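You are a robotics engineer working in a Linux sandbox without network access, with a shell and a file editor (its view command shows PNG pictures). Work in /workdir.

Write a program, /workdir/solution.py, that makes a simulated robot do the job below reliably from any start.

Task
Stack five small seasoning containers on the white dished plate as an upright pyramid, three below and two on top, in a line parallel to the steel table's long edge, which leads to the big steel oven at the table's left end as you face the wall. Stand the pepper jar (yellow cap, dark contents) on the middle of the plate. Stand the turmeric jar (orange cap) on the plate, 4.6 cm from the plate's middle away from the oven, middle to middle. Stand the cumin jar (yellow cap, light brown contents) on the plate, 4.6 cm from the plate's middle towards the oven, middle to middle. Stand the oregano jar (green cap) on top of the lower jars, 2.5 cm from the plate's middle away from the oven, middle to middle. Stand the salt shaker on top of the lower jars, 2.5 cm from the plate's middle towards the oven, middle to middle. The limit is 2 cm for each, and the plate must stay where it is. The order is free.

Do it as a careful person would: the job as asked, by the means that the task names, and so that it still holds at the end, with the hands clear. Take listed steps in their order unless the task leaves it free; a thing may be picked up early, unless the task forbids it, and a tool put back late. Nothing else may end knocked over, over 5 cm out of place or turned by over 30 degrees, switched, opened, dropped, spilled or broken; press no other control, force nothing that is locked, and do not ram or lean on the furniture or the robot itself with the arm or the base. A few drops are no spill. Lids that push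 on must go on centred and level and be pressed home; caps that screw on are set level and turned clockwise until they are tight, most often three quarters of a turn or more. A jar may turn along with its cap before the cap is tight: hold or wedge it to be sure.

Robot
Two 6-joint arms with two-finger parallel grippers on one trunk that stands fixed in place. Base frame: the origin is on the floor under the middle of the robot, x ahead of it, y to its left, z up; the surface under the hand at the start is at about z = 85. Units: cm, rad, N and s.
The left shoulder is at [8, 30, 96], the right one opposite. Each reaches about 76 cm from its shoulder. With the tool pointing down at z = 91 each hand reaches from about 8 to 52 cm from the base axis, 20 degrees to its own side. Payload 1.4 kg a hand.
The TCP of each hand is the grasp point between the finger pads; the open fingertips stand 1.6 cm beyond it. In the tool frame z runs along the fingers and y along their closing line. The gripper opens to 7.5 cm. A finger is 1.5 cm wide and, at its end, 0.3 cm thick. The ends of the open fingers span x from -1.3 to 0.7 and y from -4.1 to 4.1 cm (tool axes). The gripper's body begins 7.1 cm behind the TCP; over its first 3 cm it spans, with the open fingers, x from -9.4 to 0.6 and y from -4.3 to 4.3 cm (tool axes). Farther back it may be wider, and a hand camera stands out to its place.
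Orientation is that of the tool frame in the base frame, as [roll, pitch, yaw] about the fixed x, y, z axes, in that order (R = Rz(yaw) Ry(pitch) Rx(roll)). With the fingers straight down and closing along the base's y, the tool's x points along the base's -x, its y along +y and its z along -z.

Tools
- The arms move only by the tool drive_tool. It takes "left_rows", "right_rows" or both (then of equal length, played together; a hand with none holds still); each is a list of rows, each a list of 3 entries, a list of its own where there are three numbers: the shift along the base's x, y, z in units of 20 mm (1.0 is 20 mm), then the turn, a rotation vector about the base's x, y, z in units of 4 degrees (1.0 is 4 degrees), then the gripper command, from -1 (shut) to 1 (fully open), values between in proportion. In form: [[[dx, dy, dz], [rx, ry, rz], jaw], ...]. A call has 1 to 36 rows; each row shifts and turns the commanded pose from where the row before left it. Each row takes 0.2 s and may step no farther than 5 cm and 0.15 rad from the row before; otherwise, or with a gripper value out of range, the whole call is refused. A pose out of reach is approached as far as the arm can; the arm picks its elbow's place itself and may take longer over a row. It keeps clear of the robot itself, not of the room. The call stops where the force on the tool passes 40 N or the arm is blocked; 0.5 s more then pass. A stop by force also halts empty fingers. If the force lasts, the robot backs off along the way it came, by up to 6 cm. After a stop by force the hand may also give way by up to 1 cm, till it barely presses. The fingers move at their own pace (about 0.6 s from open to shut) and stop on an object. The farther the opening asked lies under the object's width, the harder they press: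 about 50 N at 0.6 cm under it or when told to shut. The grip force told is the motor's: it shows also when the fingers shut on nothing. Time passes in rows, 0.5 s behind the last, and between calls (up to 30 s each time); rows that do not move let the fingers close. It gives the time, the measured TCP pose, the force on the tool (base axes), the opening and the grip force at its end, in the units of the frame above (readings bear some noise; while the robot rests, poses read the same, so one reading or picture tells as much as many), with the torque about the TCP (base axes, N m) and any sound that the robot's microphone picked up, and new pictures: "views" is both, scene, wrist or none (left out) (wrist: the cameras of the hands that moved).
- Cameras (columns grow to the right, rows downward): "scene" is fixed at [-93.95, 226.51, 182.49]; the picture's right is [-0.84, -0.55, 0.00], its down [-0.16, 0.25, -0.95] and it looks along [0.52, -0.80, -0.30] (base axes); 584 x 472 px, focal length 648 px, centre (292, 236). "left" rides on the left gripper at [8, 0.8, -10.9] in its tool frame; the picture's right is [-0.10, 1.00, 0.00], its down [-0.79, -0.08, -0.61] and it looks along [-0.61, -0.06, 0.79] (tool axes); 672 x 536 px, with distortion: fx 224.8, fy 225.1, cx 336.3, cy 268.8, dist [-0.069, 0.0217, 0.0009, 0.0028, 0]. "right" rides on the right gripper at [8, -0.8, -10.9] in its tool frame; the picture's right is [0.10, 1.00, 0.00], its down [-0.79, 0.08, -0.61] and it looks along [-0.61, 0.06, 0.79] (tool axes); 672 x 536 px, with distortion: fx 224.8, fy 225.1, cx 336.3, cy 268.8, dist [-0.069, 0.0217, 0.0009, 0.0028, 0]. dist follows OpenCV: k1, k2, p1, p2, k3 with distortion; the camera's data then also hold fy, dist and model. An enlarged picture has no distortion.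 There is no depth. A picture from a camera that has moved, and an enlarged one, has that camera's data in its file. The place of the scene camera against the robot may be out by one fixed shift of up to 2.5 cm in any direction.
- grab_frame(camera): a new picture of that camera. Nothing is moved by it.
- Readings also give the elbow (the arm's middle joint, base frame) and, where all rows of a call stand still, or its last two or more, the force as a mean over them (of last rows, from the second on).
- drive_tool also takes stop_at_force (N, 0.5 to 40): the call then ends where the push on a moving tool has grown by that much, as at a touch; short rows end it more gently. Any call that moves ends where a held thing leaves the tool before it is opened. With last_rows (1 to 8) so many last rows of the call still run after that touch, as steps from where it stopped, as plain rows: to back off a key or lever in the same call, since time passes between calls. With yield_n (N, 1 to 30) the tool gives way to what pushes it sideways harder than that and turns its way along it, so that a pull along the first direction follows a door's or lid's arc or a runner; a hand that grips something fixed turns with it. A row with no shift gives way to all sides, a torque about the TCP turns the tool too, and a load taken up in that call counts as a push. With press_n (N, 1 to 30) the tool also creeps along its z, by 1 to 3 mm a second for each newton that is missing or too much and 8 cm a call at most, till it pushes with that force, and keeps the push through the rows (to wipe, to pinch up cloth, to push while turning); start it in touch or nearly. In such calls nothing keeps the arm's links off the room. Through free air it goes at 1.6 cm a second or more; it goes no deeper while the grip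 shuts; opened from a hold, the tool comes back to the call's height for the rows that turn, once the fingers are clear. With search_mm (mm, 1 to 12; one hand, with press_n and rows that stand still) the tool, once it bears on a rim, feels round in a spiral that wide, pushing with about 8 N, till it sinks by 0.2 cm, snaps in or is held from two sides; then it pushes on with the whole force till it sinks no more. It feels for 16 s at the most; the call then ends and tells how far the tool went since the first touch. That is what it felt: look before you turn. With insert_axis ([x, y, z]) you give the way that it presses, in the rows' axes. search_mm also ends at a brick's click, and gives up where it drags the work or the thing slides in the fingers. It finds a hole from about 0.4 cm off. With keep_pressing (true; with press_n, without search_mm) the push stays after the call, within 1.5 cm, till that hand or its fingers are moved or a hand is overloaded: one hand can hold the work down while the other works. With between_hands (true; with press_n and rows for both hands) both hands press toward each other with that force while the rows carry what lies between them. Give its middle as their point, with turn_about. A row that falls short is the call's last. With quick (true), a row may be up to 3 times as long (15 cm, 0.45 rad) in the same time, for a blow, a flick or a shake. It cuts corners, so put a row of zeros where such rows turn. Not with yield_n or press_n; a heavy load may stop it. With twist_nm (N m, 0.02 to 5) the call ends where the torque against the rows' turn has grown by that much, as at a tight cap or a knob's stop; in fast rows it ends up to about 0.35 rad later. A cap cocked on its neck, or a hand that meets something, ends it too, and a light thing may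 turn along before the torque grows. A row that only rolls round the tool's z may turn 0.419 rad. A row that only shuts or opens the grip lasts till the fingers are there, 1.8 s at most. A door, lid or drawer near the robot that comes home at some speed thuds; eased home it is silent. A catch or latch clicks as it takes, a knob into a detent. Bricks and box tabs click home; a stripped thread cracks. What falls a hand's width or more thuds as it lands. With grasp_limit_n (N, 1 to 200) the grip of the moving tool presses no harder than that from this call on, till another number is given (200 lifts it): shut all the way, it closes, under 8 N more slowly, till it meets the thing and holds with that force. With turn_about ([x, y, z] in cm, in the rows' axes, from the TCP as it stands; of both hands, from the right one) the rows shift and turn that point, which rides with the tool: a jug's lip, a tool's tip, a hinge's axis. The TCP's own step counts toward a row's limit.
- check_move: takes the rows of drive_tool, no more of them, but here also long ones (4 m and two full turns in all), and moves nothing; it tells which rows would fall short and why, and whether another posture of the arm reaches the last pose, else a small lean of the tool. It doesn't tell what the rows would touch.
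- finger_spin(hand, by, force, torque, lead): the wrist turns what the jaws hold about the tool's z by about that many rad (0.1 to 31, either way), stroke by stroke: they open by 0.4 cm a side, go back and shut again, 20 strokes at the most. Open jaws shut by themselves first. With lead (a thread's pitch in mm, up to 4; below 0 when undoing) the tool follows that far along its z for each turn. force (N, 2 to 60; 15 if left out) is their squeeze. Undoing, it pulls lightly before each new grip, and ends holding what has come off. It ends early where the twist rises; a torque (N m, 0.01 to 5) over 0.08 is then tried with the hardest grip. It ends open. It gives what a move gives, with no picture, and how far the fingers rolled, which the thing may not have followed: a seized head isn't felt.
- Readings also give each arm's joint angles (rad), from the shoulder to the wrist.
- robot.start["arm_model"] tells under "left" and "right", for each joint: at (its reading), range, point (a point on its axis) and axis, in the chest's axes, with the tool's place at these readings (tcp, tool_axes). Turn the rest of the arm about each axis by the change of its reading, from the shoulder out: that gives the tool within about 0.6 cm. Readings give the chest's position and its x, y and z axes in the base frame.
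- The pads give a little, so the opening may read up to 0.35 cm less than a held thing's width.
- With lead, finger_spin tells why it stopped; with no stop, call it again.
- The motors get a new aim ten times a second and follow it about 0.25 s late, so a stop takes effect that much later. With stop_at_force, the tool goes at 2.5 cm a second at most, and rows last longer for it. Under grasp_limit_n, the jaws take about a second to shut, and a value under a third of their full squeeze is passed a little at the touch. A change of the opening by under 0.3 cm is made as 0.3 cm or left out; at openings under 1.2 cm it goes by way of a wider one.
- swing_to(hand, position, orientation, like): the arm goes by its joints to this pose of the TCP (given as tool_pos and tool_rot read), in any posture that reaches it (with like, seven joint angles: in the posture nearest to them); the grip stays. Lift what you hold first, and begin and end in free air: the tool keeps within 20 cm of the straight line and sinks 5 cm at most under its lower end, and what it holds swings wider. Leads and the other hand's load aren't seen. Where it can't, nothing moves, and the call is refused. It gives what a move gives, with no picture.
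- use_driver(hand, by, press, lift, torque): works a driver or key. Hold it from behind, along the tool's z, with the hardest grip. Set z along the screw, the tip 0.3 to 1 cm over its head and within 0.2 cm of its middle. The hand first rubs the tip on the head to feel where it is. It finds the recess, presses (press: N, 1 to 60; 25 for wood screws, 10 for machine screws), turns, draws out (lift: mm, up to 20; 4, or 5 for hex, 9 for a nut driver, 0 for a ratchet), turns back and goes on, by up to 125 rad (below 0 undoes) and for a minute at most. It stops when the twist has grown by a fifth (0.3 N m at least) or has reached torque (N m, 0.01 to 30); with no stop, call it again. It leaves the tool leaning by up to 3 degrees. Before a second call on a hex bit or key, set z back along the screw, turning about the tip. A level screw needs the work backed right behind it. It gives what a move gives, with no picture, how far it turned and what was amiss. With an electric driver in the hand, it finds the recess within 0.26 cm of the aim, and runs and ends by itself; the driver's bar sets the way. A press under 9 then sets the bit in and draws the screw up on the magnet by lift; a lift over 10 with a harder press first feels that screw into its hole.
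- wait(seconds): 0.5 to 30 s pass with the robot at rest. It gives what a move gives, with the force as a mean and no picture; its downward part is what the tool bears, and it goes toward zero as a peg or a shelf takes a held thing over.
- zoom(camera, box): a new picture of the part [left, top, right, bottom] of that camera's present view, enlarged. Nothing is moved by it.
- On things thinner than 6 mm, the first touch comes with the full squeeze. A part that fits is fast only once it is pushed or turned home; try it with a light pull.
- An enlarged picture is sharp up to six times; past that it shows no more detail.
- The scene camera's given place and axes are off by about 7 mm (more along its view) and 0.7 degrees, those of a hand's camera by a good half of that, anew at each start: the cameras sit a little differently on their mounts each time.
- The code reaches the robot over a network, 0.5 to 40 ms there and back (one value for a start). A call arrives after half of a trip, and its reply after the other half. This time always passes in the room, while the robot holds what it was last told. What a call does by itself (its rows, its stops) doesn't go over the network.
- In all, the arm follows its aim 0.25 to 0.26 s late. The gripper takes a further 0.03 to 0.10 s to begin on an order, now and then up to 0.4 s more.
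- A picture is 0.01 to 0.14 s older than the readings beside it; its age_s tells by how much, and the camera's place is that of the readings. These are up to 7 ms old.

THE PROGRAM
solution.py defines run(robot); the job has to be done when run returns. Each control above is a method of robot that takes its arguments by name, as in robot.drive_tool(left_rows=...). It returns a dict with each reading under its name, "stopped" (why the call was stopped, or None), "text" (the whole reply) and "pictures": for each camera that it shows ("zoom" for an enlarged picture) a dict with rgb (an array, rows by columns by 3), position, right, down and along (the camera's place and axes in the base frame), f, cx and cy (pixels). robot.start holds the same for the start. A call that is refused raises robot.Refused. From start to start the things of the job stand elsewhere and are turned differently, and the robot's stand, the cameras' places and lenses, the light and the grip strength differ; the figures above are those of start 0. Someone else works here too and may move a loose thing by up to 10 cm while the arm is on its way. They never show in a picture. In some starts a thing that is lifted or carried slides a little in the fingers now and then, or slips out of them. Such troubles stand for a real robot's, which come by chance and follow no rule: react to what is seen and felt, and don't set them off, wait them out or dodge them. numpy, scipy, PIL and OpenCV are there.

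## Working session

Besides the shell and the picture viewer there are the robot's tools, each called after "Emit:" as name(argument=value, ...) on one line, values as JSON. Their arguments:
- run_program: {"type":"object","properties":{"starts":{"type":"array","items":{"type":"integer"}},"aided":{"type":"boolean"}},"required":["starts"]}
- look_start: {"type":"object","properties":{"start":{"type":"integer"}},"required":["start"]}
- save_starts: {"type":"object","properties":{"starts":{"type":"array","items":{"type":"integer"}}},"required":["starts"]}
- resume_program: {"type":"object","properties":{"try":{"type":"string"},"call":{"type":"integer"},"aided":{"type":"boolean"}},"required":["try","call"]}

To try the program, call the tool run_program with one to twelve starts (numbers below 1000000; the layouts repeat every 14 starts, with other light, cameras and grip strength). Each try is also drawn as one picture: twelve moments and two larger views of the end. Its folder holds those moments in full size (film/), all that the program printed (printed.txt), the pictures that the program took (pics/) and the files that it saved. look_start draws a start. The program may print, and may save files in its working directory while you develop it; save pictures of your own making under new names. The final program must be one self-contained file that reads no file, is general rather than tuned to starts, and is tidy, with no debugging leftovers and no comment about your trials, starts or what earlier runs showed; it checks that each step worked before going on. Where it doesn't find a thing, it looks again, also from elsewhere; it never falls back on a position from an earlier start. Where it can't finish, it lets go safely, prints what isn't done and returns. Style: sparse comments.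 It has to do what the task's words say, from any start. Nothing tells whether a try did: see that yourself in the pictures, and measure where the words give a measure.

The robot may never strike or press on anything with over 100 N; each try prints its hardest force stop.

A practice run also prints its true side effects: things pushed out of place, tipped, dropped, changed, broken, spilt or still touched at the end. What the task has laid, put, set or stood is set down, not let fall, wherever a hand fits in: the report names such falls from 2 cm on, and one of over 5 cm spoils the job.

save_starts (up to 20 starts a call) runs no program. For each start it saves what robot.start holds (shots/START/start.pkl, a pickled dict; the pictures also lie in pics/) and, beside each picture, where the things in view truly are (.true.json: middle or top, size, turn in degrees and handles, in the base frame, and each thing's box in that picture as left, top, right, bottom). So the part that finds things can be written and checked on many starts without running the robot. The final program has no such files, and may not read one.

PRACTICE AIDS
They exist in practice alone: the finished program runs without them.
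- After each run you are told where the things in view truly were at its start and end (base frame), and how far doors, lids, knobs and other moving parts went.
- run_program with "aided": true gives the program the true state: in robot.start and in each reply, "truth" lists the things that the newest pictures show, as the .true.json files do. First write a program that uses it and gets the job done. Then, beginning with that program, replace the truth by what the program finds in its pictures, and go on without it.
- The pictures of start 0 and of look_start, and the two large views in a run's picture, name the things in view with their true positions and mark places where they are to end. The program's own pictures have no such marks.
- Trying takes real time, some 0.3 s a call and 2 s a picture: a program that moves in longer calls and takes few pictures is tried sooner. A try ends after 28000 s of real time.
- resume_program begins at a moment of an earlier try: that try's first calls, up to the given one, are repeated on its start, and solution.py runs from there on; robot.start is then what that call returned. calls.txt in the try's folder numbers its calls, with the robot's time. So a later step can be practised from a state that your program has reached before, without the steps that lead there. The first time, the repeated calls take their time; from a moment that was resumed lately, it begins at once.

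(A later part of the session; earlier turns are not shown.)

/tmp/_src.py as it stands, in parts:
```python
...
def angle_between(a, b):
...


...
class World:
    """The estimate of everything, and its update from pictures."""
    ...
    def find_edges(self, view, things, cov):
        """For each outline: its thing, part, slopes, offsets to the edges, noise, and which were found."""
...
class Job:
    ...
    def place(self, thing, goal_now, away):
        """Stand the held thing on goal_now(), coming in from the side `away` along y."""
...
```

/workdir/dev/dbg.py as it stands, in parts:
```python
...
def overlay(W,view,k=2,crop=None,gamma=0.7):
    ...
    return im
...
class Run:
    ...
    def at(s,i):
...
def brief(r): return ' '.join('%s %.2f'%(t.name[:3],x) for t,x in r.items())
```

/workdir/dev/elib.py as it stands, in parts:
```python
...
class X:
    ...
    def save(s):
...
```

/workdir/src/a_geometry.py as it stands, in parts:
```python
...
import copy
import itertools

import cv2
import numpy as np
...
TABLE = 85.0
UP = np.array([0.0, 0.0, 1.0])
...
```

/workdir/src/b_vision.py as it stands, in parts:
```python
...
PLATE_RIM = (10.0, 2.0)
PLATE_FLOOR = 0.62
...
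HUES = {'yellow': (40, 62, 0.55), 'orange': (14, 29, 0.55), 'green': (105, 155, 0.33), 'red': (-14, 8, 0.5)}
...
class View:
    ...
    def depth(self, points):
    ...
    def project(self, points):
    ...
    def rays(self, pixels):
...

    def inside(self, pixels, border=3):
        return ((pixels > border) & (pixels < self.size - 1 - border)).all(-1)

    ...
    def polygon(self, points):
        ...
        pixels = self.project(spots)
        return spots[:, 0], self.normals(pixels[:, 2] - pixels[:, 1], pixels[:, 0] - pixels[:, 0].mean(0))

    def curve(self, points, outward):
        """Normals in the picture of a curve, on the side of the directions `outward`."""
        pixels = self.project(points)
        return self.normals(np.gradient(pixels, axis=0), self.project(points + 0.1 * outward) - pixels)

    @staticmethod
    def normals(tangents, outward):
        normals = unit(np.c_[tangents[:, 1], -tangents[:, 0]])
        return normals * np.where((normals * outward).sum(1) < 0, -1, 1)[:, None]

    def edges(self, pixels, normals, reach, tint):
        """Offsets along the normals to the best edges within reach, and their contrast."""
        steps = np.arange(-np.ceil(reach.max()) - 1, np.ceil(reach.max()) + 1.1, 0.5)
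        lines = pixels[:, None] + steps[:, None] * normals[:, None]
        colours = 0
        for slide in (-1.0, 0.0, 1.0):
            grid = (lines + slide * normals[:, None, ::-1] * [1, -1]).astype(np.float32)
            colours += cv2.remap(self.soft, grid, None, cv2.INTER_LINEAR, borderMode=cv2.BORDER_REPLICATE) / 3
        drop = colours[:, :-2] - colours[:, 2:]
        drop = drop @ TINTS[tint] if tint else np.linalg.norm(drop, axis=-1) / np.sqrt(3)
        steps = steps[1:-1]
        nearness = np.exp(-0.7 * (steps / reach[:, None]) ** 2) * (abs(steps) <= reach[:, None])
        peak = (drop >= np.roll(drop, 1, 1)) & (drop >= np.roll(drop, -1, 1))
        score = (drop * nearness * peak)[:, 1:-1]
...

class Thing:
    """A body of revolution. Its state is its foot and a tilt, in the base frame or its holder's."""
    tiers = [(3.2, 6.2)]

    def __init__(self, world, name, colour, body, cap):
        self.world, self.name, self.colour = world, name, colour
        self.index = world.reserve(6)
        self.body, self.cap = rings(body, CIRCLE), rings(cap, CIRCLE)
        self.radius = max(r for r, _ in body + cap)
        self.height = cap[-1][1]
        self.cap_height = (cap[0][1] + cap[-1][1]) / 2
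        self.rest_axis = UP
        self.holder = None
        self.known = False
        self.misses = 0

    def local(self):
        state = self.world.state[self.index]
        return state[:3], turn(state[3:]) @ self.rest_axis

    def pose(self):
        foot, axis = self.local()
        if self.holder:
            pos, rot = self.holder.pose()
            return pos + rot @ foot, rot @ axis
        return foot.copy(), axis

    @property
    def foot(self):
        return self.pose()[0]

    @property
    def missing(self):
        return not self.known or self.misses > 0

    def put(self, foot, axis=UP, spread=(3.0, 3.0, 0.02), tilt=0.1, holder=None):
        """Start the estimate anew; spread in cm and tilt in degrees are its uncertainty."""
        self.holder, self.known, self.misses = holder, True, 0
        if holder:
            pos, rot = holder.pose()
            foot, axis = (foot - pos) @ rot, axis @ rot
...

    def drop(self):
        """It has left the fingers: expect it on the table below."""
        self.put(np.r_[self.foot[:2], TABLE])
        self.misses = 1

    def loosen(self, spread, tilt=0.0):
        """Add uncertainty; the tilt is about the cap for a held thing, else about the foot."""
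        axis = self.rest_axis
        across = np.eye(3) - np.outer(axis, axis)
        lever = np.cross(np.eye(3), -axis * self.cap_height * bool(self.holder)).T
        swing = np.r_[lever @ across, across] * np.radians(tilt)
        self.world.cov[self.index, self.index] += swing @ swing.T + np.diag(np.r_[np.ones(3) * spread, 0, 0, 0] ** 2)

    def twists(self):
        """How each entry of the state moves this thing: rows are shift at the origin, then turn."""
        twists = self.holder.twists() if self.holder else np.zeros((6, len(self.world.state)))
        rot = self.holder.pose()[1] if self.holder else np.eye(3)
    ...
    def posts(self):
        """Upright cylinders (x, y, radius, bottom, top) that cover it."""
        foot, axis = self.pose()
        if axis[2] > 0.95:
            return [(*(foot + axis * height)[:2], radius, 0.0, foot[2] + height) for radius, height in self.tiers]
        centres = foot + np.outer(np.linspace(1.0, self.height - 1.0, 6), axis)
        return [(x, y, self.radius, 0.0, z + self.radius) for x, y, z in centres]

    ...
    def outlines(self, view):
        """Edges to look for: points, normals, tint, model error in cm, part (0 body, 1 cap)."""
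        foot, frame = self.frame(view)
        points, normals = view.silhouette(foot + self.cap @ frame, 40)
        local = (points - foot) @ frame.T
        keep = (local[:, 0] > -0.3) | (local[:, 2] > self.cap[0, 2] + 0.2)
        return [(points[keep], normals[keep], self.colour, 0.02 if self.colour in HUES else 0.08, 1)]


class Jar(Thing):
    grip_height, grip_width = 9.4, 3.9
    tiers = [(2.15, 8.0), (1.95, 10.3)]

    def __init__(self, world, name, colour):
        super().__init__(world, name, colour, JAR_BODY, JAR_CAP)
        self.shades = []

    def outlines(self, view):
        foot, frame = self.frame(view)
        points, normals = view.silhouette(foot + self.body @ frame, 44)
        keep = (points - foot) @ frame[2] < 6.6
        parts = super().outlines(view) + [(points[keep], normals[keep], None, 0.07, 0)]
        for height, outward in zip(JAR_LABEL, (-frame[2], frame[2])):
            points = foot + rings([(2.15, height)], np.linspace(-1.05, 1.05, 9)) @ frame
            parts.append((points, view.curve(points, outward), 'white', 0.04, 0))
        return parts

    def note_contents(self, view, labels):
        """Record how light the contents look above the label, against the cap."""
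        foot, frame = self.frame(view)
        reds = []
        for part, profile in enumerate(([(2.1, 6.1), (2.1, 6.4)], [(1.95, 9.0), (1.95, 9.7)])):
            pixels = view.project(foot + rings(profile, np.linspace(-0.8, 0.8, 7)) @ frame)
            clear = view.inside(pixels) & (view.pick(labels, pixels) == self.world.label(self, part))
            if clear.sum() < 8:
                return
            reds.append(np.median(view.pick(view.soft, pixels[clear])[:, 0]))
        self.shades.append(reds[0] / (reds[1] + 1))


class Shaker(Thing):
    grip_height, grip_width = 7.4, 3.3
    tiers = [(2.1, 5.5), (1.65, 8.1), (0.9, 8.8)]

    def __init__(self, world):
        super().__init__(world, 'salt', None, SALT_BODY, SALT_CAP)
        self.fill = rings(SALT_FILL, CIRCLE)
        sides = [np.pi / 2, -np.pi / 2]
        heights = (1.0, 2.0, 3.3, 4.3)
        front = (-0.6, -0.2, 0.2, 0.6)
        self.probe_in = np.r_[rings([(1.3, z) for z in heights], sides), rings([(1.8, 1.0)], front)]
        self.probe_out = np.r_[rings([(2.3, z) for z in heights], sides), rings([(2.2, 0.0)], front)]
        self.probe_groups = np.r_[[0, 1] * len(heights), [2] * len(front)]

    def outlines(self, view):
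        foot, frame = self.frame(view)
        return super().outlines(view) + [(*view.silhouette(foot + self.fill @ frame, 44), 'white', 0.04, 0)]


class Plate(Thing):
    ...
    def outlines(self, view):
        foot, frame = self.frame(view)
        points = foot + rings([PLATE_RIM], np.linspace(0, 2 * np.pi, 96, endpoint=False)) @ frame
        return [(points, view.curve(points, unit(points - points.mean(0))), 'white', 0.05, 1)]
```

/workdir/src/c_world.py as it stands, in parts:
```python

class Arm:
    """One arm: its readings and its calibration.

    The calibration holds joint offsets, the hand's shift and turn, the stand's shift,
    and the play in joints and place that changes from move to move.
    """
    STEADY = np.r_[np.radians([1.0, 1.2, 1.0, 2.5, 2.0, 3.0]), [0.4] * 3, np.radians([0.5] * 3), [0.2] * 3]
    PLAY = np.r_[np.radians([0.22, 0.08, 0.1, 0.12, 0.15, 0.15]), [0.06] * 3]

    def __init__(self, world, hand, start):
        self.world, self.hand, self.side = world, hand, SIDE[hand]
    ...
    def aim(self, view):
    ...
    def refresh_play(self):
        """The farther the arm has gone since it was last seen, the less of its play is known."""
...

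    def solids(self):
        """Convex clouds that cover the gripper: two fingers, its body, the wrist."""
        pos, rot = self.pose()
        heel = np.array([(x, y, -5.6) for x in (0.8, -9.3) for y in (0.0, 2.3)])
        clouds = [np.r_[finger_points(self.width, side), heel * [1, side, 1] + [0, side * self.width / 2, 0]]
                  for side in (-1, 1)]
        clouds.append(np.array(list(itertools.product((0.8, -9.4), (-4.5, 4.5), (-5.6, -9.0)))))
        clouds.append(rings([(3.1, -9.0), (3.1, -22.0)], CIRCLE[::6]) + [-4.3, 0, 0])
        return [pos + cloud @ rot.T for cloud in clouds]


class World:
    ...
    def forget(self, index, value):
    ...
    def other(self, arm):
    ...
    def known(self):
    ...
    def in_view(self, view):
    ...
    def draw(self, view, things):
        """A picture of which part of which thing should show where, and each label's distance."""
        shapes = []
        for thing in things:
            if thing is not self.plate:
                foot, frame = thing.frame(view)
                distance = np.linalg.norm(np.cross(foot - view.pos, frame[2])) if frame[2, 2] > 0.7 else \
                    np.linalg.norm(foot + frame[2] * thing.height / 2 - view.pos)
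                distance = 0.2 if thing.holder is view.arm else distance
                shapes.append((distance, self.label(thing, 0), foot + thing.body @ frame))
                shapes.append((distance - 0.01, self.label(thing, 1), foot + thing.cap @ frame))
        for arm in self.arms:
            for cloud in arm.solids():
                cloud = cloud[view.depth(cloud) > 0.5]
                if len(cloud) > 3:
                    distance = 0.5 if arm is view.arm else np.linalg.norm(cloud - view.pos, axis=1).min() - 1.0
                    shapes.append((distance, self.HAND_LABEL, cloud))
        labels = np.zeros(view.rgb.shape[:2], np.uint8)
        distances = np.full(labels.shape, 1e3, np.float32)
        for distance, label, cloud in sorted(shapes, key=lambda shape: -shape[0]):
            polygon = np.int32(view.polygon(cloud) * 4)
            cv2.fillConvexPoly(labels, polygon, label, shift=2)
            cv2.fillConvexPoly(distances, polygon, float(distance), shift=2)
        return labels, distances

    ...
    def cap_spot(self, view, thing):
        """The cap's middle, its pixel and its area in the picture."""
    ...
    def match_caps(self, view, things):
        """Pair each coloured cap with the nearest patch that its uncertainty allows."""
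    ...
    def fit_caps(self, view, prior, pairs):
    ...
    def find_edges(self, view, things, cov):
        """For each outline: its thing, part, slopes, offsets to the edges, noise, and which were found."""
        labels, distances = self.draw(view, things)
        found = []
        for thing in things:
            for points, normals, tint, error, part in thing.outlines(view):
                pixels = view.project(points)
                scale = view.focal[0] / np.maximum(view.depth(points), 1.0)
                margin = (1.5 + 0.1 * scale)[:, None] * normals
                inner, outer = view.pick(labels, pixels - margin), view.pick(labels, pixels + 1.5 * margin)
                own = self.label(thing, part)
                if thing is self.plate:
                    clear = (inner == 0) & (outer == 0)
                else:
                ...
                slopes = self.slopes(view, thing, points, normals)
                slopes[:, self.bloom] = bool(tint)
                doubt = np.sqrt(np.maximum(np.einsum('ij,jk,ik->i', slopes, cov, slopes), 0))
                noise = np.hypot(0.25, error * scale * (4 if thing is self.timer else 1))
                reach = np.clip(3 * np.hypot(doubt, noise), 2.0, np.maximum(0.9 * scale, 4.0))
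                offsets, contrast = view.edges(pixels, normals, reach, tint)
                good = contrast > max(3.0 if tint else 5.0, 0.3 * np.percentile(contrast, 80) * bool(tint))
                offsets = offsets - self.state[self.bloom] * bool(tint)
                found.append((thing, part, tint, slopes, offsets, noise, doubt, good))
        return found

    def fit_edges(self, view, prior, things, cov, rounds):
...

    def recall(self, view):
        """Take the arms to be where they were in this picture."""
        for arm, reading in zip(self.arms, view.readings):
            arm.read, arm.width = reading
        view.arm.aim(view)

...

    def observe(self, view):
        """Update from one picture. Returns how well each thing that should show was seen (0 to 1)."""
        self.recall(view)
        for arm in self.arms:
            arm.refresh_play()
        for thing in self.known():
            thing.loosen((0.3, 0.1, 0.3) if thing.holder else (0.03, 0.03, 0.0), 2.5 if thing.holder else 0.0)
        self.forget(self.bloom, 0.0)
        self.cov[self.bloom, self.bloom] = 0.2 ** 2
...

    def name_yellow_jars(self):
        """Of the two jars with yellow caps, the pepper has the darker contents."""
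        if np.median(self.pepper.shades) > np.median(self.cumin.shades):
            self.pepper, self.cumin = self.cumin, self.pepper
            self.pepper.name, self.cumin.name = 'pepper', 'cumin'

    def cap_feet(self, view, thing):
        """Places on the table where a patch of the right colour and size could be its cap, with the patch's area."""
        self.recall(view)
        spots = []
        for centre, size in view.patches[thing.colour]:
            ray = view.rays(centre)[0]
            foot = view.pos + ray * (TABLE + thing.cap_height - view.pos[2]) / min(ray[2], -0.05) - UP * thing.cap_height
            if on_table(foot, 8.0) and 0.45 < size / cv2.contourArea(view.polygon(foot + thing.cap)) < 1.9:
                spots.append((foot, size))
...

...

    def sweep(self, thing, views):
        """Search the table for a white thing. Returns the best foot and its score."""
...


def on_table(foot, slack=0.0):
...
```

View /tmp/o.png

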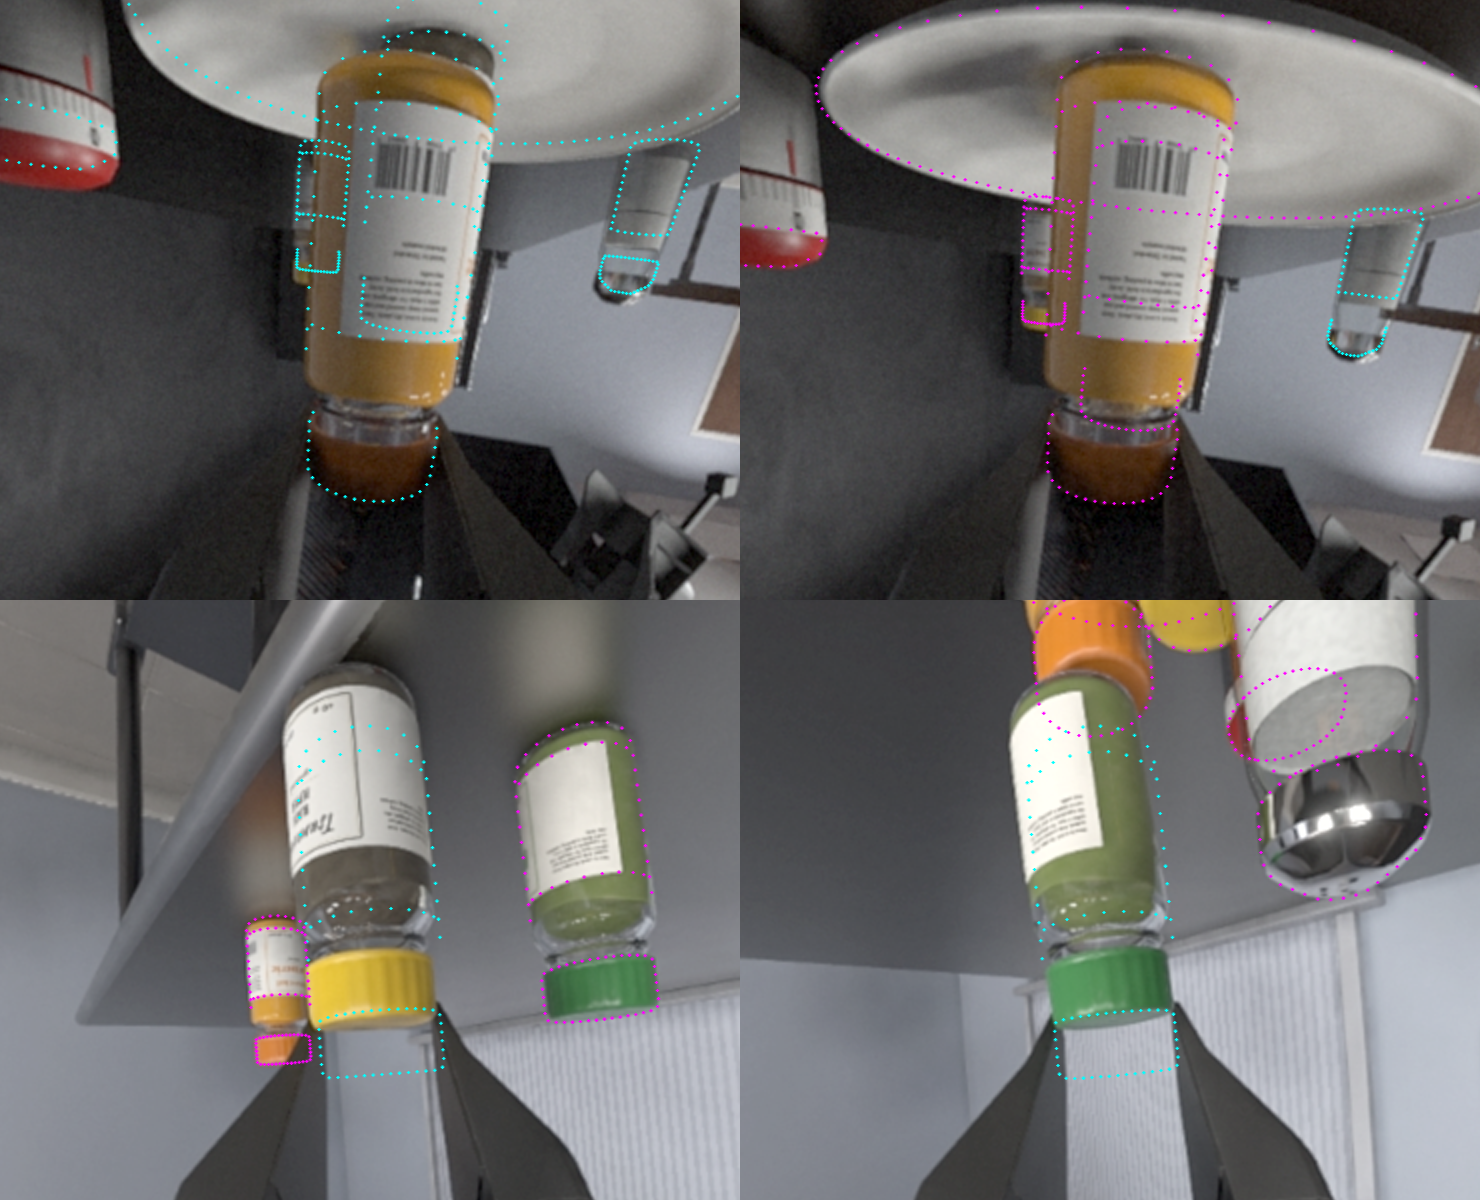

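```bash
cd /workdir && cp -r src /tmp/src_v1 && python - <<'E'
import re
def sub(path, old, new):
    s=open(path).read(); assert s.count(old)==1,(path,old,s.count(old)); open(path,'w').write(s.replace(old,new))
b='src/b_vision.py'
sub(b,"""    def drop(self):
        \"\"\"It has left the fingers: expect it on the table below.\"\"\"
        self.put(np.r_[self.foot[:2], TABLE])
        self.misses = 1

    def loosen(self, spread, tilt=0.0):
        \"\"\"Add uncertainty; the tilt is about the cap for a held thing, else about the foot.\"\"\"
        axis = self.rest_axis
        across = np.eye(3) - np.outer(axis, axis)
        lever = np.cross(np.eye(3), -axis * self.cap_height * bool(self.holder)).T
""","""    def drop(self):
        \"\"\"It has left the fingers: expect it below them.\"\"\"
        self.put(self.world.ground(self.foot), spread=(1.5, 1.5, 0.02))
        self.misses = 1

    def slide(self, distance):
        \"\"\"Suppose that it has slid down in the fingers.\"\"\"
        foot, axis = self.pose()
        self.put(foot - distance * UP, axis, (0.7, 0.15, 0.7), 7.0, self.holder)

    def loosen(self, spread, tilt=0.0):
        \"\"\"Add uncertainty; the tilt is about the grip for a held thing, else about the foot.\"\"\"
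        foot, axis = self.local()
        across = np.eye(3) - np.outer(axis, axis)
        lever = np.cross(np.eye(3), foot * bool(self.holder)).T
""")
sub(b,"""    @property
    def missing(self):""","""    @property
    def upright(self):
        return self.pose()[1][2] > 0.95

    @property
    def missing(self):""")
sub(b,"        if axis[2] > 0.95:\n","        if self.upright:\n")
sub(b,"""        self.misses = 0

    def local""","""        self.misses = 0
        self.shades = ()

    def local""")
sub(b,"""    grip_height, grip_width = 9.4, 3.9
""","""    grips = [(5.2, 4.25), (9.4, 3.9)]
""")
sub(b,"""        self.shades = []
""","")
sub(b,"self.shades.append(reds[0] / (reds[1] + 1))","self.shades += (reds[0] / (reds[1] + 1),)")
sub(b,"""    grip_height, grip_width = 7.4, 3.3
""","""    grips = [(4.2, 3.9), (7.4, 3.3)]
""")
sub(b,'''class Thing:
    """A body of revolution. Its state is its foot and a tilt, in the base frame or its holder's."""
''','''class Thing:
    """A body of revolution. Its state is its foot and a tilt, in the base frame or its holder's.

    grips are the (height, width) at which it can be held; tiers the (radius, height) of cylinders that cover it.
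    """
''')
sub(b,"""        \"\"\"Edges to look for: points, normals, tint, model error in cm, part (0 body, 1 cap).\"\"\"""",
"""        \"\"\"Edges to look for: points, normals, tint, model error in cm, part (0 body, 1 cap), worth as evidence.\"\"\"""")
sub(b,"0.02 if self.colour in HUES else 0.08, 1)]","0.02 if self.colour else 0.08, 1, 2.0 if self.colour else 0.7)]")
sub(b,"None, 0.07, 0)]","None, 0.07, 0, 1.0)]")
sub(b,"'white', 0.04, 0))\n","'white', 0.04, 0, 0.8))\n")
sub(b,"44), 'white', 0.04, 0)]","44), 'white', 0.04, 0, 2.0)]")
sub(b,"'white', 0.05, 1)]","'white', 0.05, 1, 2.0)]")
c='src/c_world.py'
sub(c,"""    def solids(self):""","""    def loosen(self):
        self.world.cov[self.play, self.play] += np.diag((5 * self.PLAY) ** 2)

    def solids(self):""")
sub(c,"""            for cloud in arm.solids():
                cloud = cloud[view.depth(cloud) > 0.5]
                if len(cloud) > 3:
                    distance = 0.5 if arm is view.arm else""","""            for cloud, own in zip(arm.solids(), (0.5, 0.5, 0.1, 0.1)):
                cloud = cloud[view.depth(cloud) > 0.5]
                if len(cloud) > 3:
                    distance = own if arm is view.arm else""")
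sub(c,"""        \"\"\"For each outline: its thing, part, slopes, offsets to the edges, noise, and which were found.\"\"\"""",
"""        \"\"\"For each outline: its thing, worth, part in sight, slopes, offsets to the edges, noise, doubt, and which were found.\"\"\"""")
sub(c,"for points, normals, tint, error, part in thing.outlines(view):","for points, normals, tint, error, part, worth in thing.outlines(view):")
sub(c,"found.append((thing, part, tint, slopes, offsets, noise, doubt, good))","found.append((thing, worth, clear.mean(), slopes, offsets, noise, doubt, good))")
s=open(c).read()
i=s.index("    @staticmethod\n    def judge"); j=s.index("    def recall")
s=s[:i]+'''    @staticmethod
    def judge(found):
        """For each thing that should show: the share of its outlines that does."""
        hits, totals = {}, {}
        for thing, worth, in_sight, _, offsets, noise, _, good in found:
            weight = worth * min(2 * in_sight, 1)
            hits[thing] = hits.get(thing, 0) + weight * np.mean(good & (abs(offsets) < 0.4 + 2.5 * noise))
            totals[thing] = totals.get(thing, 0) + weight
        return {thing: hits[thing] / total for thing, total in totals.items() if total > 1.1}

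'''+s[j:]
i=s.index("    def observe"); j=s.index("    def name_yellow")
s=s[:i]+'''    def save(self):
        return self.state.copy(), self.cov.copy(), [dict(vars(thing)) for thing in self.things]

    def restore(self, saved):
        self.state, self.cov = saved[0].copy(), saved[1].copy()
        for thing, values in zip(self.things, saved[2]):
            vars(thing).update(values)

    def fit(self, view):
        """Fit the estimate to a picture, leaving out what does not show. Returns how well each thing showed (0 to 1)."""
        self.recall(view)
        prior, things, failed = self.state.copy(), self.in_view(view), {}
        while True:
            cov = self.fit_caps(view, prior, self.match_caps(view, things))
            cov, found = self.fit_edges(view, prior, things, cov, 4)
            shares = self.judge(found)
            if min(shares.values(), default=1) >= SEEN:
                self.cov = cov
                return {**shares, **failed}
            failed.update({thing: share for thing, share in shares.items() if share < SEEN})
            things = [thing for thing in things if thing not in failed]
            self.state = prior.copy()
            view.arm.aim(view)

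    def guesses(self, view, thing, others):
        """Changes to the estimate that might explain why a thing did not show as expected."""
        if thing.holder:
            return [partial(thing.slide, distance) for distance in (0.0, 1.2, 2.4, 3.6)]
        guesses = [partial(thing.loosen, (0.8, 0.8, 0.05), 2.0)] * (thing in self.in_view(view))
        if others is not None:
            for foot, axis, spread in self.candidates(view, thing, others):
                if not thing.known or np.linalg.norm(foot - thing.foot) > 1.5:
                    guesses.append(partial(thing.find_at, foot, axis, spread))
        return guesses

    def observe(self, view, others=None):
        """Update from one picture and return the things seen.

        Given a list of other recent views, missing things are also sought elsewhere.
        """
        self.recall(view)
        for arm in self.arms:
            arm.refresh_play()
        for thing in self.known():
            thing.loosen((0.2, 0.05, 0.2) if thing.holder else (0.03, 0.03, 0.0), 2.5 if thing.holder else 0.0)
        self.forget(self.bloom, 0.0)
        self.cov[self.bloom, self.bloom] = 0.2 ** 2
        prior = self.save()
        shares, result = self.fit(view), self.save()
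        for thing in [None] + self.things:
            self.restore(result)
            self.recall(view)
            if not thing:
                guesses = [view.arm.loosen] * (sum(shares.values()) < 0.7 * len(shares))
            elif shares.get(thing, not thing.missing) < SURE:
                guesses = self.guesses(view, thing, others if shares.get(thing, 0) < SEEN else None)
            else:
                continue
            base = prior
            for guess in guesses:
                self.restore(base)
                guess()
                changed, trial = self.save(), self.fit(view)
                if sum(trial.values()) > sum(shares.values()) + 0.15 and trial.get(thing, not thing) >= SURE:
                    prior, shares, result = changed, trial, self.save()
        self.restore(result)
        self.recall(view)
        for thing, share in shares.items():
            thing.misses = 0 if share >= SEEN else thing.misses + 1
        seen = {thing: share for thing, share in shares.items() if share >= SEEN}
        labels = self.draw(view, self.in_view(view))[0]
        for jar in seen.keys() & {self.pepper, self.cumin}:
            jar.note_contents(view, labels)
        self.shares = shares
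        return set(seen)

'''+s[j:]
i=s.index("    def cap_feet"); j=s.index("    def sweep")
s=s[:i]+'''    def ground(self, point):
        """The point on the table or the plate below a point."""
        on_plate = self.plate.known and np.linalg.norm((point - self.plate.foot)[:2]) < PLATE_RIM[0] - 1
        return np.r_[point[:2], TABLE + PLATE_FLOOR * on_plate]

    def cap_feet(self, view, thing):
        """Places where a patch of the right colour and size could be its cap, with the patch's area."""
        self.recall(view)
        spots = []
        for centre, size in view.patches[thing.colour]:
            foot = self.ground(view.at_height(centre, TABLE + thing.cap_height))
            foot[:2] = view.at_height(centre, foot[2] + thing.cap_height)[:2]
            if on_table(foot, 8.0) and 0.45 < size / (cv2.contourArea(view.polygon(foot + thing.cap)) + 1) < 1.9:
                spots.append((foot, size))
        return spots

    def candidates(self, view, thing, others):
        """Where else a missing thing might be: foot, axis and spread."""
        if not thing.colour:
            foot, score = self.sweep(thing, [view] + [other for other in others if other is not view])
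            self.recall(view)
            return [(foot if thing is self.plate else self.ground(foot), UP, 0.7)] * bool(score > 0.3)
        explained = [self.cap_spot(view, other) for other in self.in_view(view)
                     if other.colour == thing.colour and other is not thing and not other.missing]
        return [(foot, UP, 2.5) for foot, _ in self.cap_feet(view, thing)
                if all(np.linalg.norm(view.project(foot + UP * thing.cap_height) - centre) > 0.8 * np.sqrt(area)
                       for _, centre, area in explained)][:3]

'''+s[j:]
s=s.replace("\n\nclass Arm:","\n\n# Shares of a thing's outline: to count as seen, and to be believed in a new place.\nSEEN, SURE = 0.4, 0.58\n\n\nclass Arm:",1)
open(c,'w').write(s)
sub(b,"""    def drop(self):""","""    def find_at(self, foot, axis, spread):
        self.put(foot, axis, (spread, spread, 0.02))
        self.shades = ()

    def drop(self):""")
sub(b,"""    def inside(self""","""    def at_height(self, pixel, z):
        ray = self.rays(pixel)[0]
        return self.pos + ray * (z - self.pos[2]) / min(ray[2], -0.05)

    def inside(self""")
sub('src/a_geometry.py',"import itertools\n","import itertools\nfrom functools import partial\n")
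E
cat > dev/t21.py <<'E'
import sys; sys.path.insert(0,'/workdir/dev')
from dbg import *
for run,ids in (('010_start1',(15,16,17,30,33,35,37,39,45,73,74,75,76)),('010_start2',range(67,80))):
    R=Run(run)
    for i in ids:
        W,v=R.at(i); t0=time.time(); seen=W.observe(v); out=[]
        for t,s in W.shares.items():
            nm={'salt':'salt shaker','plate':'side plate','timer':'kitchen timer'}.get(t.name,'spice jar')
            foot,axis=t.pose(); mid=foot+axis*{'salt shaker':4.4,'side plate':1.0,'kitchen timer':1.7}.get(nm,5.0)
            c=[mid-x['centre'] for x in v.truth if x['name']==nm]
            out.append('%s%s %.2f '%(t.name[:3],'*'*bool(t.holder),s)+('%.1f,%.1f,%.1f'%tuple(min(c,key=np.linalg.norm)) if c else ''))
        print(i,'%.1fs'%(time.time()-t0),' | '.join(out))
E
python dev/t21.py
```

```text
Traceback (most recent call last):
  File "/workdir/dev/t21.py", line 6, in <module>
    W,v=R.at(i); t0=time.time(); seen=W.observe(v); out=[]
                                      ~~~~~~~~~^^^
  File "/tmp/_src.py", line 839, in observe
    guesses = [view.arm.loosen] * (sum(shares.values()) < 0.7 * len(shares))
              ~~~~~~~~~~~~~~~~~~^~~~~~~~~~~~~~~~~~~~~~~~~~~~~~~~~~~~~~~~~~~~
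TypeError: can't multiply sequence by non-int of type 'numpy.bool'
```

```bash
cd /workdir && sed -i 's/guesses = \[view.arm.loosen\] \* (sum(shares.values()) < 0.7 \* len(shares))/guesses = [view.arm.loosen] if sum(shares.values()) < 0.7 * len(shares) else []/' src/c_world.py && python dev/t21.py
```

```text
15 0.6s pep* 0.95 -1.4,-0.1,-0.1 | tur 0.93 -1.6,-0.1,0.0 | ore 0.72 -1.5,-0.2,-0.0
16 0.6s pep* 0.96 -1.5,-0.2,-0.0 | cum 0.81 -1.4,-0.4,0.0 | ore 0.61 -1.5,-0.1,-0.0 | pla 1.00 -1.4,-0.2,-0.0
17 0.6s pep* 1.00 -1.4,-0.2,-0.0 | ore 0.87 -1.5,-0.2,-0.0 | sal 1.00 -1.3,-0.2,0.0 | tim 0.88 -1.2,-0.2,-0.0 | pla 0.96 -1.3,-0.2,-0.0
30 0.7s cum 0.75 -1.3,-0.4,0.0 | tur* 0.58 -1.3,-0.2,-0.2 | sal 0.61 -1.2,-0.2,0.0 | tim 0.85 -1.3,-0.2,0.0 | pla 0.85 -1.2,-0.2,-0.0
33 0.3s cum 0.90 -1.3,-0.4,0.0 | tur* 0.61 -1.1,-0.2,-0.0 | sal 0.55 -1.2,-0.1,0.0 | tim 0.82 -1.1,-0.2,0.0 | pla 0.86 -1.2,-0.1,-0.0
35 0.3s cum 0.97 -1.3,-0.4,0.0 | tur* 0.64 -1.2,-0.1,-0.1 | sal 0.55 -1.2,-0.1,0.0 | tim 0.80 -1.1,-0.2,0.0 | pla 0.84 -1.2,-0.1,-0.0
37 0.3s cum 0.97 -1.2,-0.4,0.0 | tur* 0.69 -1.2,-0.2,-0.1 | sal 0.56 -1.2,-0.1,0.0 | tim 0.64 -1.1,-0.2,0.0 | pla 0.81 -1.2,-0.1,-0.0
39 0.2s pep 1.00 -1.2,-0.0,-0.0 | cum 0.81 -1.1,-0.1,0.1 | tur 0.94 -1.2,-0.3,-0.0 | sal 0.72 -1.2,-0.0,0.0 | tim 0.92 -1.2,-0.1,0.0 | pla 1.00 -1.2,-0.0,-0.0
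45 0.2s pep 0.82 -1.2,-0.0,-0.0 | cum* 0.87 -1.2,-0.1,-0.1 | tur 1.00 -1.2,-0.2,-0.1 | ore 0.56 -1.2,0.0,-0.0 | tim 1.00 -1.2,-0.2,0.0 | pla 0.97 -1.2,-0.1,-0.0
73 0.7s tur 0.96 -1.2,-0.2,-0.0 | ore* 0.72 -1.0,-0.3,-0.2 | sal 0.91 -1.0,-0.2,-0.0
74 0.8s pep 0.88 -1.1,-0.1,-0.0 | cum 1.00 -1.2,-0.1,-0.0 | tur 0.96 -1.2,-0.2,-0.0 | ore* 0.77 -1.3,-0.4,-0.0 | sal 0.92 -1.0,-0.2,-0.0 | tim 0.95 -1.2,-0.2,0.0 | pla 0.94 -1.2,-0.1,-0.0
75 1.2s pep 1.00 -1.2,-0.1,-0.0 | sal 0.96 -1.1,-0.3,-0.0 | tur 0.39 -1.2,-0.5,-0.1 | ore* 0.34 -0.8,-0.4,1.6
76 1.1s pep 0.90 -1.2,-0.1,-0.0 | cum 1.00 -1.2,-0.2,-0.0 | tur 0.94 -1.1,-0.1,-0.1 | ore* 0.83 -1.3,-0.5,-0.0 | sal 0.91 -1.2,-0.3,-0.0 | tim 0.97 -1.2,-0.1,0.0 | pla 0.99 -1.2,-0.2,-0.0
67 0.0s ore 0.85 -1.0,1.0,-0.0 | tim 0.93 -1.1,1.2,0.0
68 0.0s ore 0.79 -0.8,1.1,-0.0 | tim 0.90 -1.1,1.2,0.0
69 0.3s ore* 0.57 -0.8,1.0,-0.1 | tim 0.90 -1.1,1.2,0.0
70 0.6s cum 1.00 -1.1,0.8,-0.0 | tur 0.88 -1.0,0.6,0.0 | ore* 0.56 -0.9,0.5,-0.1 | sal 1.00 -1.0,0.8,-0.0 | tim 1.00 -1.1,1.2,0.0
71 0.8s pep 0.73 -1.0,0.7,-0.0 | cum 0.84 -1.1,0.7,-0.0 | tur 1.00 -1.0,0.7,0.0 | ore* 0.56 -0.9,0.7,0.0 | sal 0.68 -1.0,0.8,-0.0 | tim 1.00 -1.1,1.2,0.0 | pla 0.93 -1.1,0.7,-0.0
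72 0.8s pep 0.91 -1.0,0.8,-0.0 | cum 1.00 -1.1,0.8,-0.0 | tur 0.95 -1.0,0.6,0.0 | ore* 0.56 -0.9,0.6,-0.1 | sal 1.00 -1.0,0.8,-0.0 | tim 1.00 -1.2,1.2,0.0
73 1.2s cum 0.70 -1.1,0.8,-0.0 | tur 0.95 -1.0,0.6,0.0 | ore* 0.53 -0.8,0.5,-0.1 | sal 1.00 -1.0,0.8,-0.0 | tim 1.00 -1.2,1.2,0.0 | pep 0.34 -2.4,-1.7,-0.6
74 0.5s cum 0.85 -1.1,0.8,-0.0 | tur 0.69 -1.0,0.7,0.0 | ore* 0.68 -1.0,0.7,0.0 | sal 0.66 -1.0,0.8,-0.0 | tim 1.00 -1.1,1.2,0.0 | pla 0.92 -1.1,0.8,-0.0 | pep 0.24 -2.4,-1.7,-0.6
75 0.6s cum 0.51 -1.1,0.8,-0.0 | ore* 0.64 -1.0,0.6,-0.0 | tim 1.00 -1.1,1.2,0.0 | pep 0.31 -2.2,-0.9,-0.6
76 0.9s cum 0.76 -1.1,0.8,-0.0 | tur 0.68 -1.0,0.7,0.0 | ore* 0.64 -1.0,0.6,-0.0 | tim 1.00 -1.1,1.2,0.0 | pla 0.91 -1.1,0.8,-0.0 | pep 0.15 -2.1,-0.9,-0.6 | sal 0.33 -1.2,-1.5,-0.0
77 1.1s tur 0.94 -1.0,0.7,0.0 | ore* 0.60 -1.1,0.5,0.0 | tim 1.00 -1.1,1.2,0.0 | pep 0.30 -2.2,-1.0,-0.6 | cum 0.34 -1.2,0.7,-0.0
78 0.7s pep 0.68 -0.8,1.7,-0.6 | ore* 0.60 -1.0,0.5,-0.0 | tim 1.00 -1.1,1.2,0.0 | cum 0.31 -1.2,0.7,-0.0
79 0.9s cum 0.72 -1.1,0.7,-0.0 | tur 0.73 -1.0,0.7,0.0 | ore* 0.63 -1.1,0.4,-0.1 | tim 1.00 -1.1,1.2,0.0 | pla 0.91 -1.1,0.8,-0.0 | pep 0.27 -0.8,1.7,-0.6 | sal 0.28 -1.5,-1.9,-0.0
```

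```bash
cd /workdir && cat > dev/t20.py <<'E'
import sys; sys.path.insert(0,'/workdir/dev')
from dbg import *
ims=[]
for run,i in (('010_start2',69),('010_start2',71),('010_start1',35),('010_start1',75)):
    R=Run(run); W,v=R.at(i); r=W.observe(v); print(i,brief(W.shares))
    for row in W.find_edges(v,W.in_view(v),W.cov):
        if row[0].holder: print('   ',row[1],'%.2f n%d good %.2f hit %.2f'%(row[2],len(row[7]),row[7].mean(),np.mean(row[7]&(abs(row[4])<0.4+2.5*row[5]))), np.percentile(row[4],[10,50,90]))
    t=[t for t in W.things if t.holder][0]; c=v.project(t.foot+UP*6).astype(int); h=90 if v.dist.any() else 135
    c=np.clip(c,h,v.size-h); ims.append(cv2.resize(overlay(W,v,3,(c[0]-h,c[1]-h,c[0]+h,c[1]+h)),(540,540)))
Image.fromarray(np.vstack([np.hstack(ims[:2]),np.hstack(ims[2:])])).save('/tmp/o.png')
E
python dev/t20.py
```

```text
69 ore 0.57 tim 0.90
    2.0 1.00 n27 good 0.15 hit 0.11 [-2.05 -0.73  1.27]
    1.0 1.00 n32 good 0.91 hit 0.91 [-1.61 -0.39  1.16]
    0.8 1.00 n9 good 1.00 hit 1.00 [-0.47  0.35  0.82]
    0.8 1.00 n9 good 0.89 hit 0.89 [-0.85  0.03  1.38]
71 pep 0.73 cum 0.84 tur 1.00 ore 0.56 sal 0.68 tim 1.00 pla 0.93
    1.0 0.80 n24 good 0.96 hit 0.92 [-2.23  0.02  0.67]
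    0.8 1.00 n9 good 0.33 hit 0.33 [-2.09  0.29  1.32]
    0.8 1.00 n9 good 0.33 hit 0.33 [-16.28  -0.43   3.09]
35 cum 0.97 tur 0.64 sal 0.55 tim 0.80 pla 0.84
    2.0 1.00 n27 good 0.48 hit 0.48 [-36.97  -0.06   0.47]
    1.0 1.00 n32 good 0.94 hit 0.91 [-2.95 -0.06  0.87]
    0.8 1.00 n9 good 0.67 hit 0.67 [-0.67  0.24  0.72]
    0.8 1.00 n9 good 0.67 hit 0.67 [-0.15  0.13  0.34]
75 pep 1.00 sal 0.96 tur 0.39 ore 0.34
    2.0 1.00 n40 good 0.05 hit 0.03 [-11.34   2.16   7.33]
    1.0 1.00 n31 good 0.74 hit 0.06 [-6.47  0.61  7.31]
    0.8 1.00 n9 good 0.22 hit 0.00 [-9.45 -5.94 13.65]
    0.8 1.00 n9 good 0.89 hit 0.00 [2.12 9.04 9.69]
```

View /tmp/o.png

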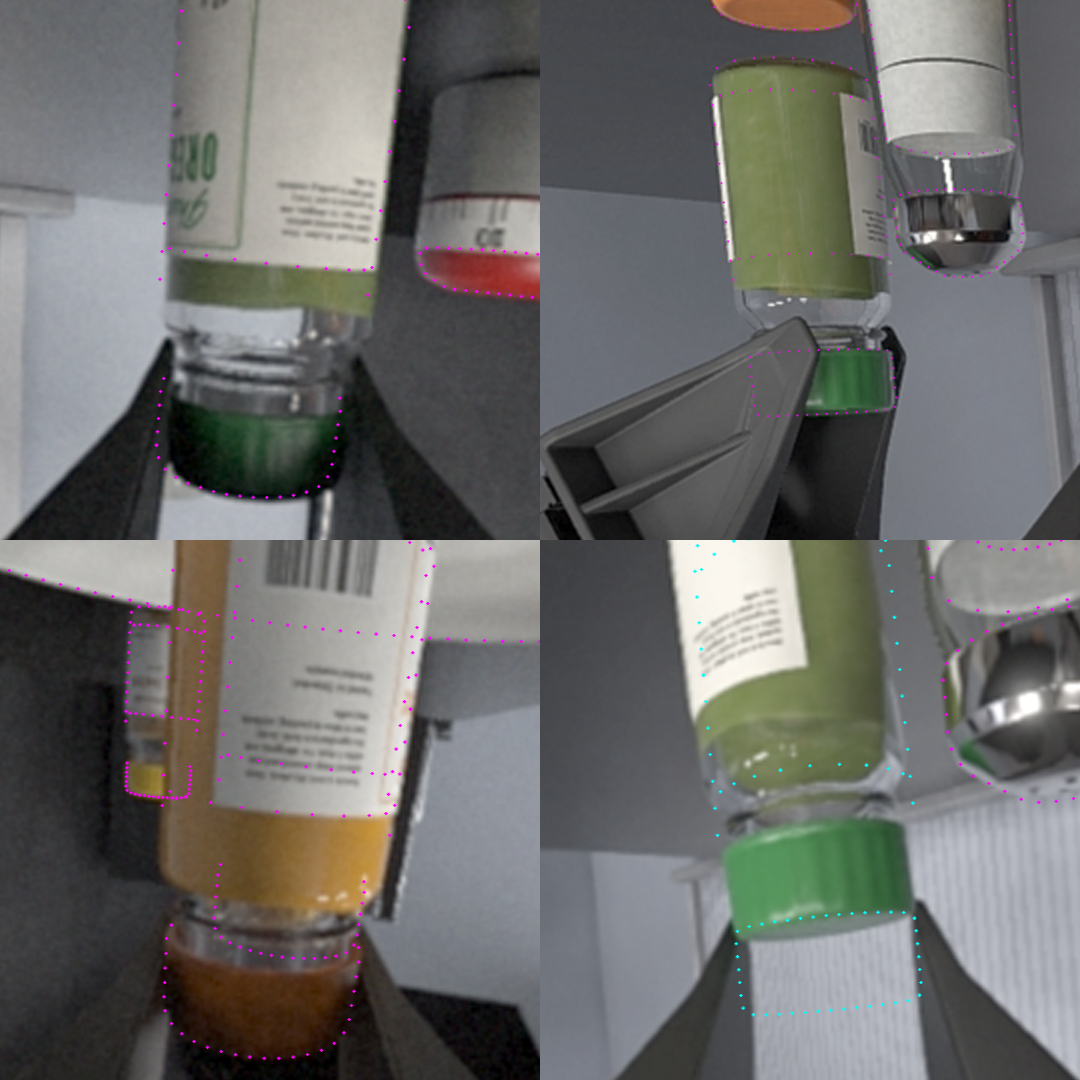

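```bash
cd /workdir && cat > dev/t22.py <<'E'
import sys; sys.path.insert(0,'/workdir/dev')
from dbg import *
R=Run(sys.argv[1]); i=int(sys.argv[2]); W,v=R.at(i); ims=[]
fit=World.fit
def f(self,view):
    r=fit(self,view); print(brief(r),[ (t.local()[0],angle_between(t.pose()[1],UP).round(1)) for t in self.things if t.holder]); self.recall(view); ims.append(overlay(self,view,1,gamma=0.8)); return r
World.fit=f
W.observe(v,[] if len(sys.argv)>3 else None)
ims=ims[:6]; ims+=[ims[0]*0]*(-len(ims)%3)
Image.fromarray(np.vstack([np.hstack(ims[k:k+3]) for k in range(0,len(ims),3)])).save('/tmp/o.png')
E
python dev/t22.py 010_start1 75
```

```text
pep 1.00 sal 0.96 tur 0.39 ore 0.34 [(array([ 7.29, -0.21,  6.14]), np.float64(1.3))]
pep 1.00 sal 0.92 tur 0.33 ore 0.36 [(array([ 7.29, -0.21,  6.14]), np.float64(1.0))]
tur 0.52 sal 0.96 ore 0.36 [(array([ 7.29, -0.21,  6.14]), np.float64(1.3))]
ore 0.73 sal 0.96 tur 0.23 [(array([ 8.88, -0.77,  7.07]), np.float64(3.0))]
ore 0.74 sal 0.96 tur 0.26 [(array([ 8.88, -0.77,  7.08]), np.float64(3.0))]
ore 0.74 sal 0.96 tur 0.26 [(array([ 8.89, -0.77,  7.1 ]), np.float64(3.0))]
pep 1.00 ore 0.49 sal 0.94 tur 0.23 [(array([ 8.77, -0.85,  7.83]), np.float64(5.5))]
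```

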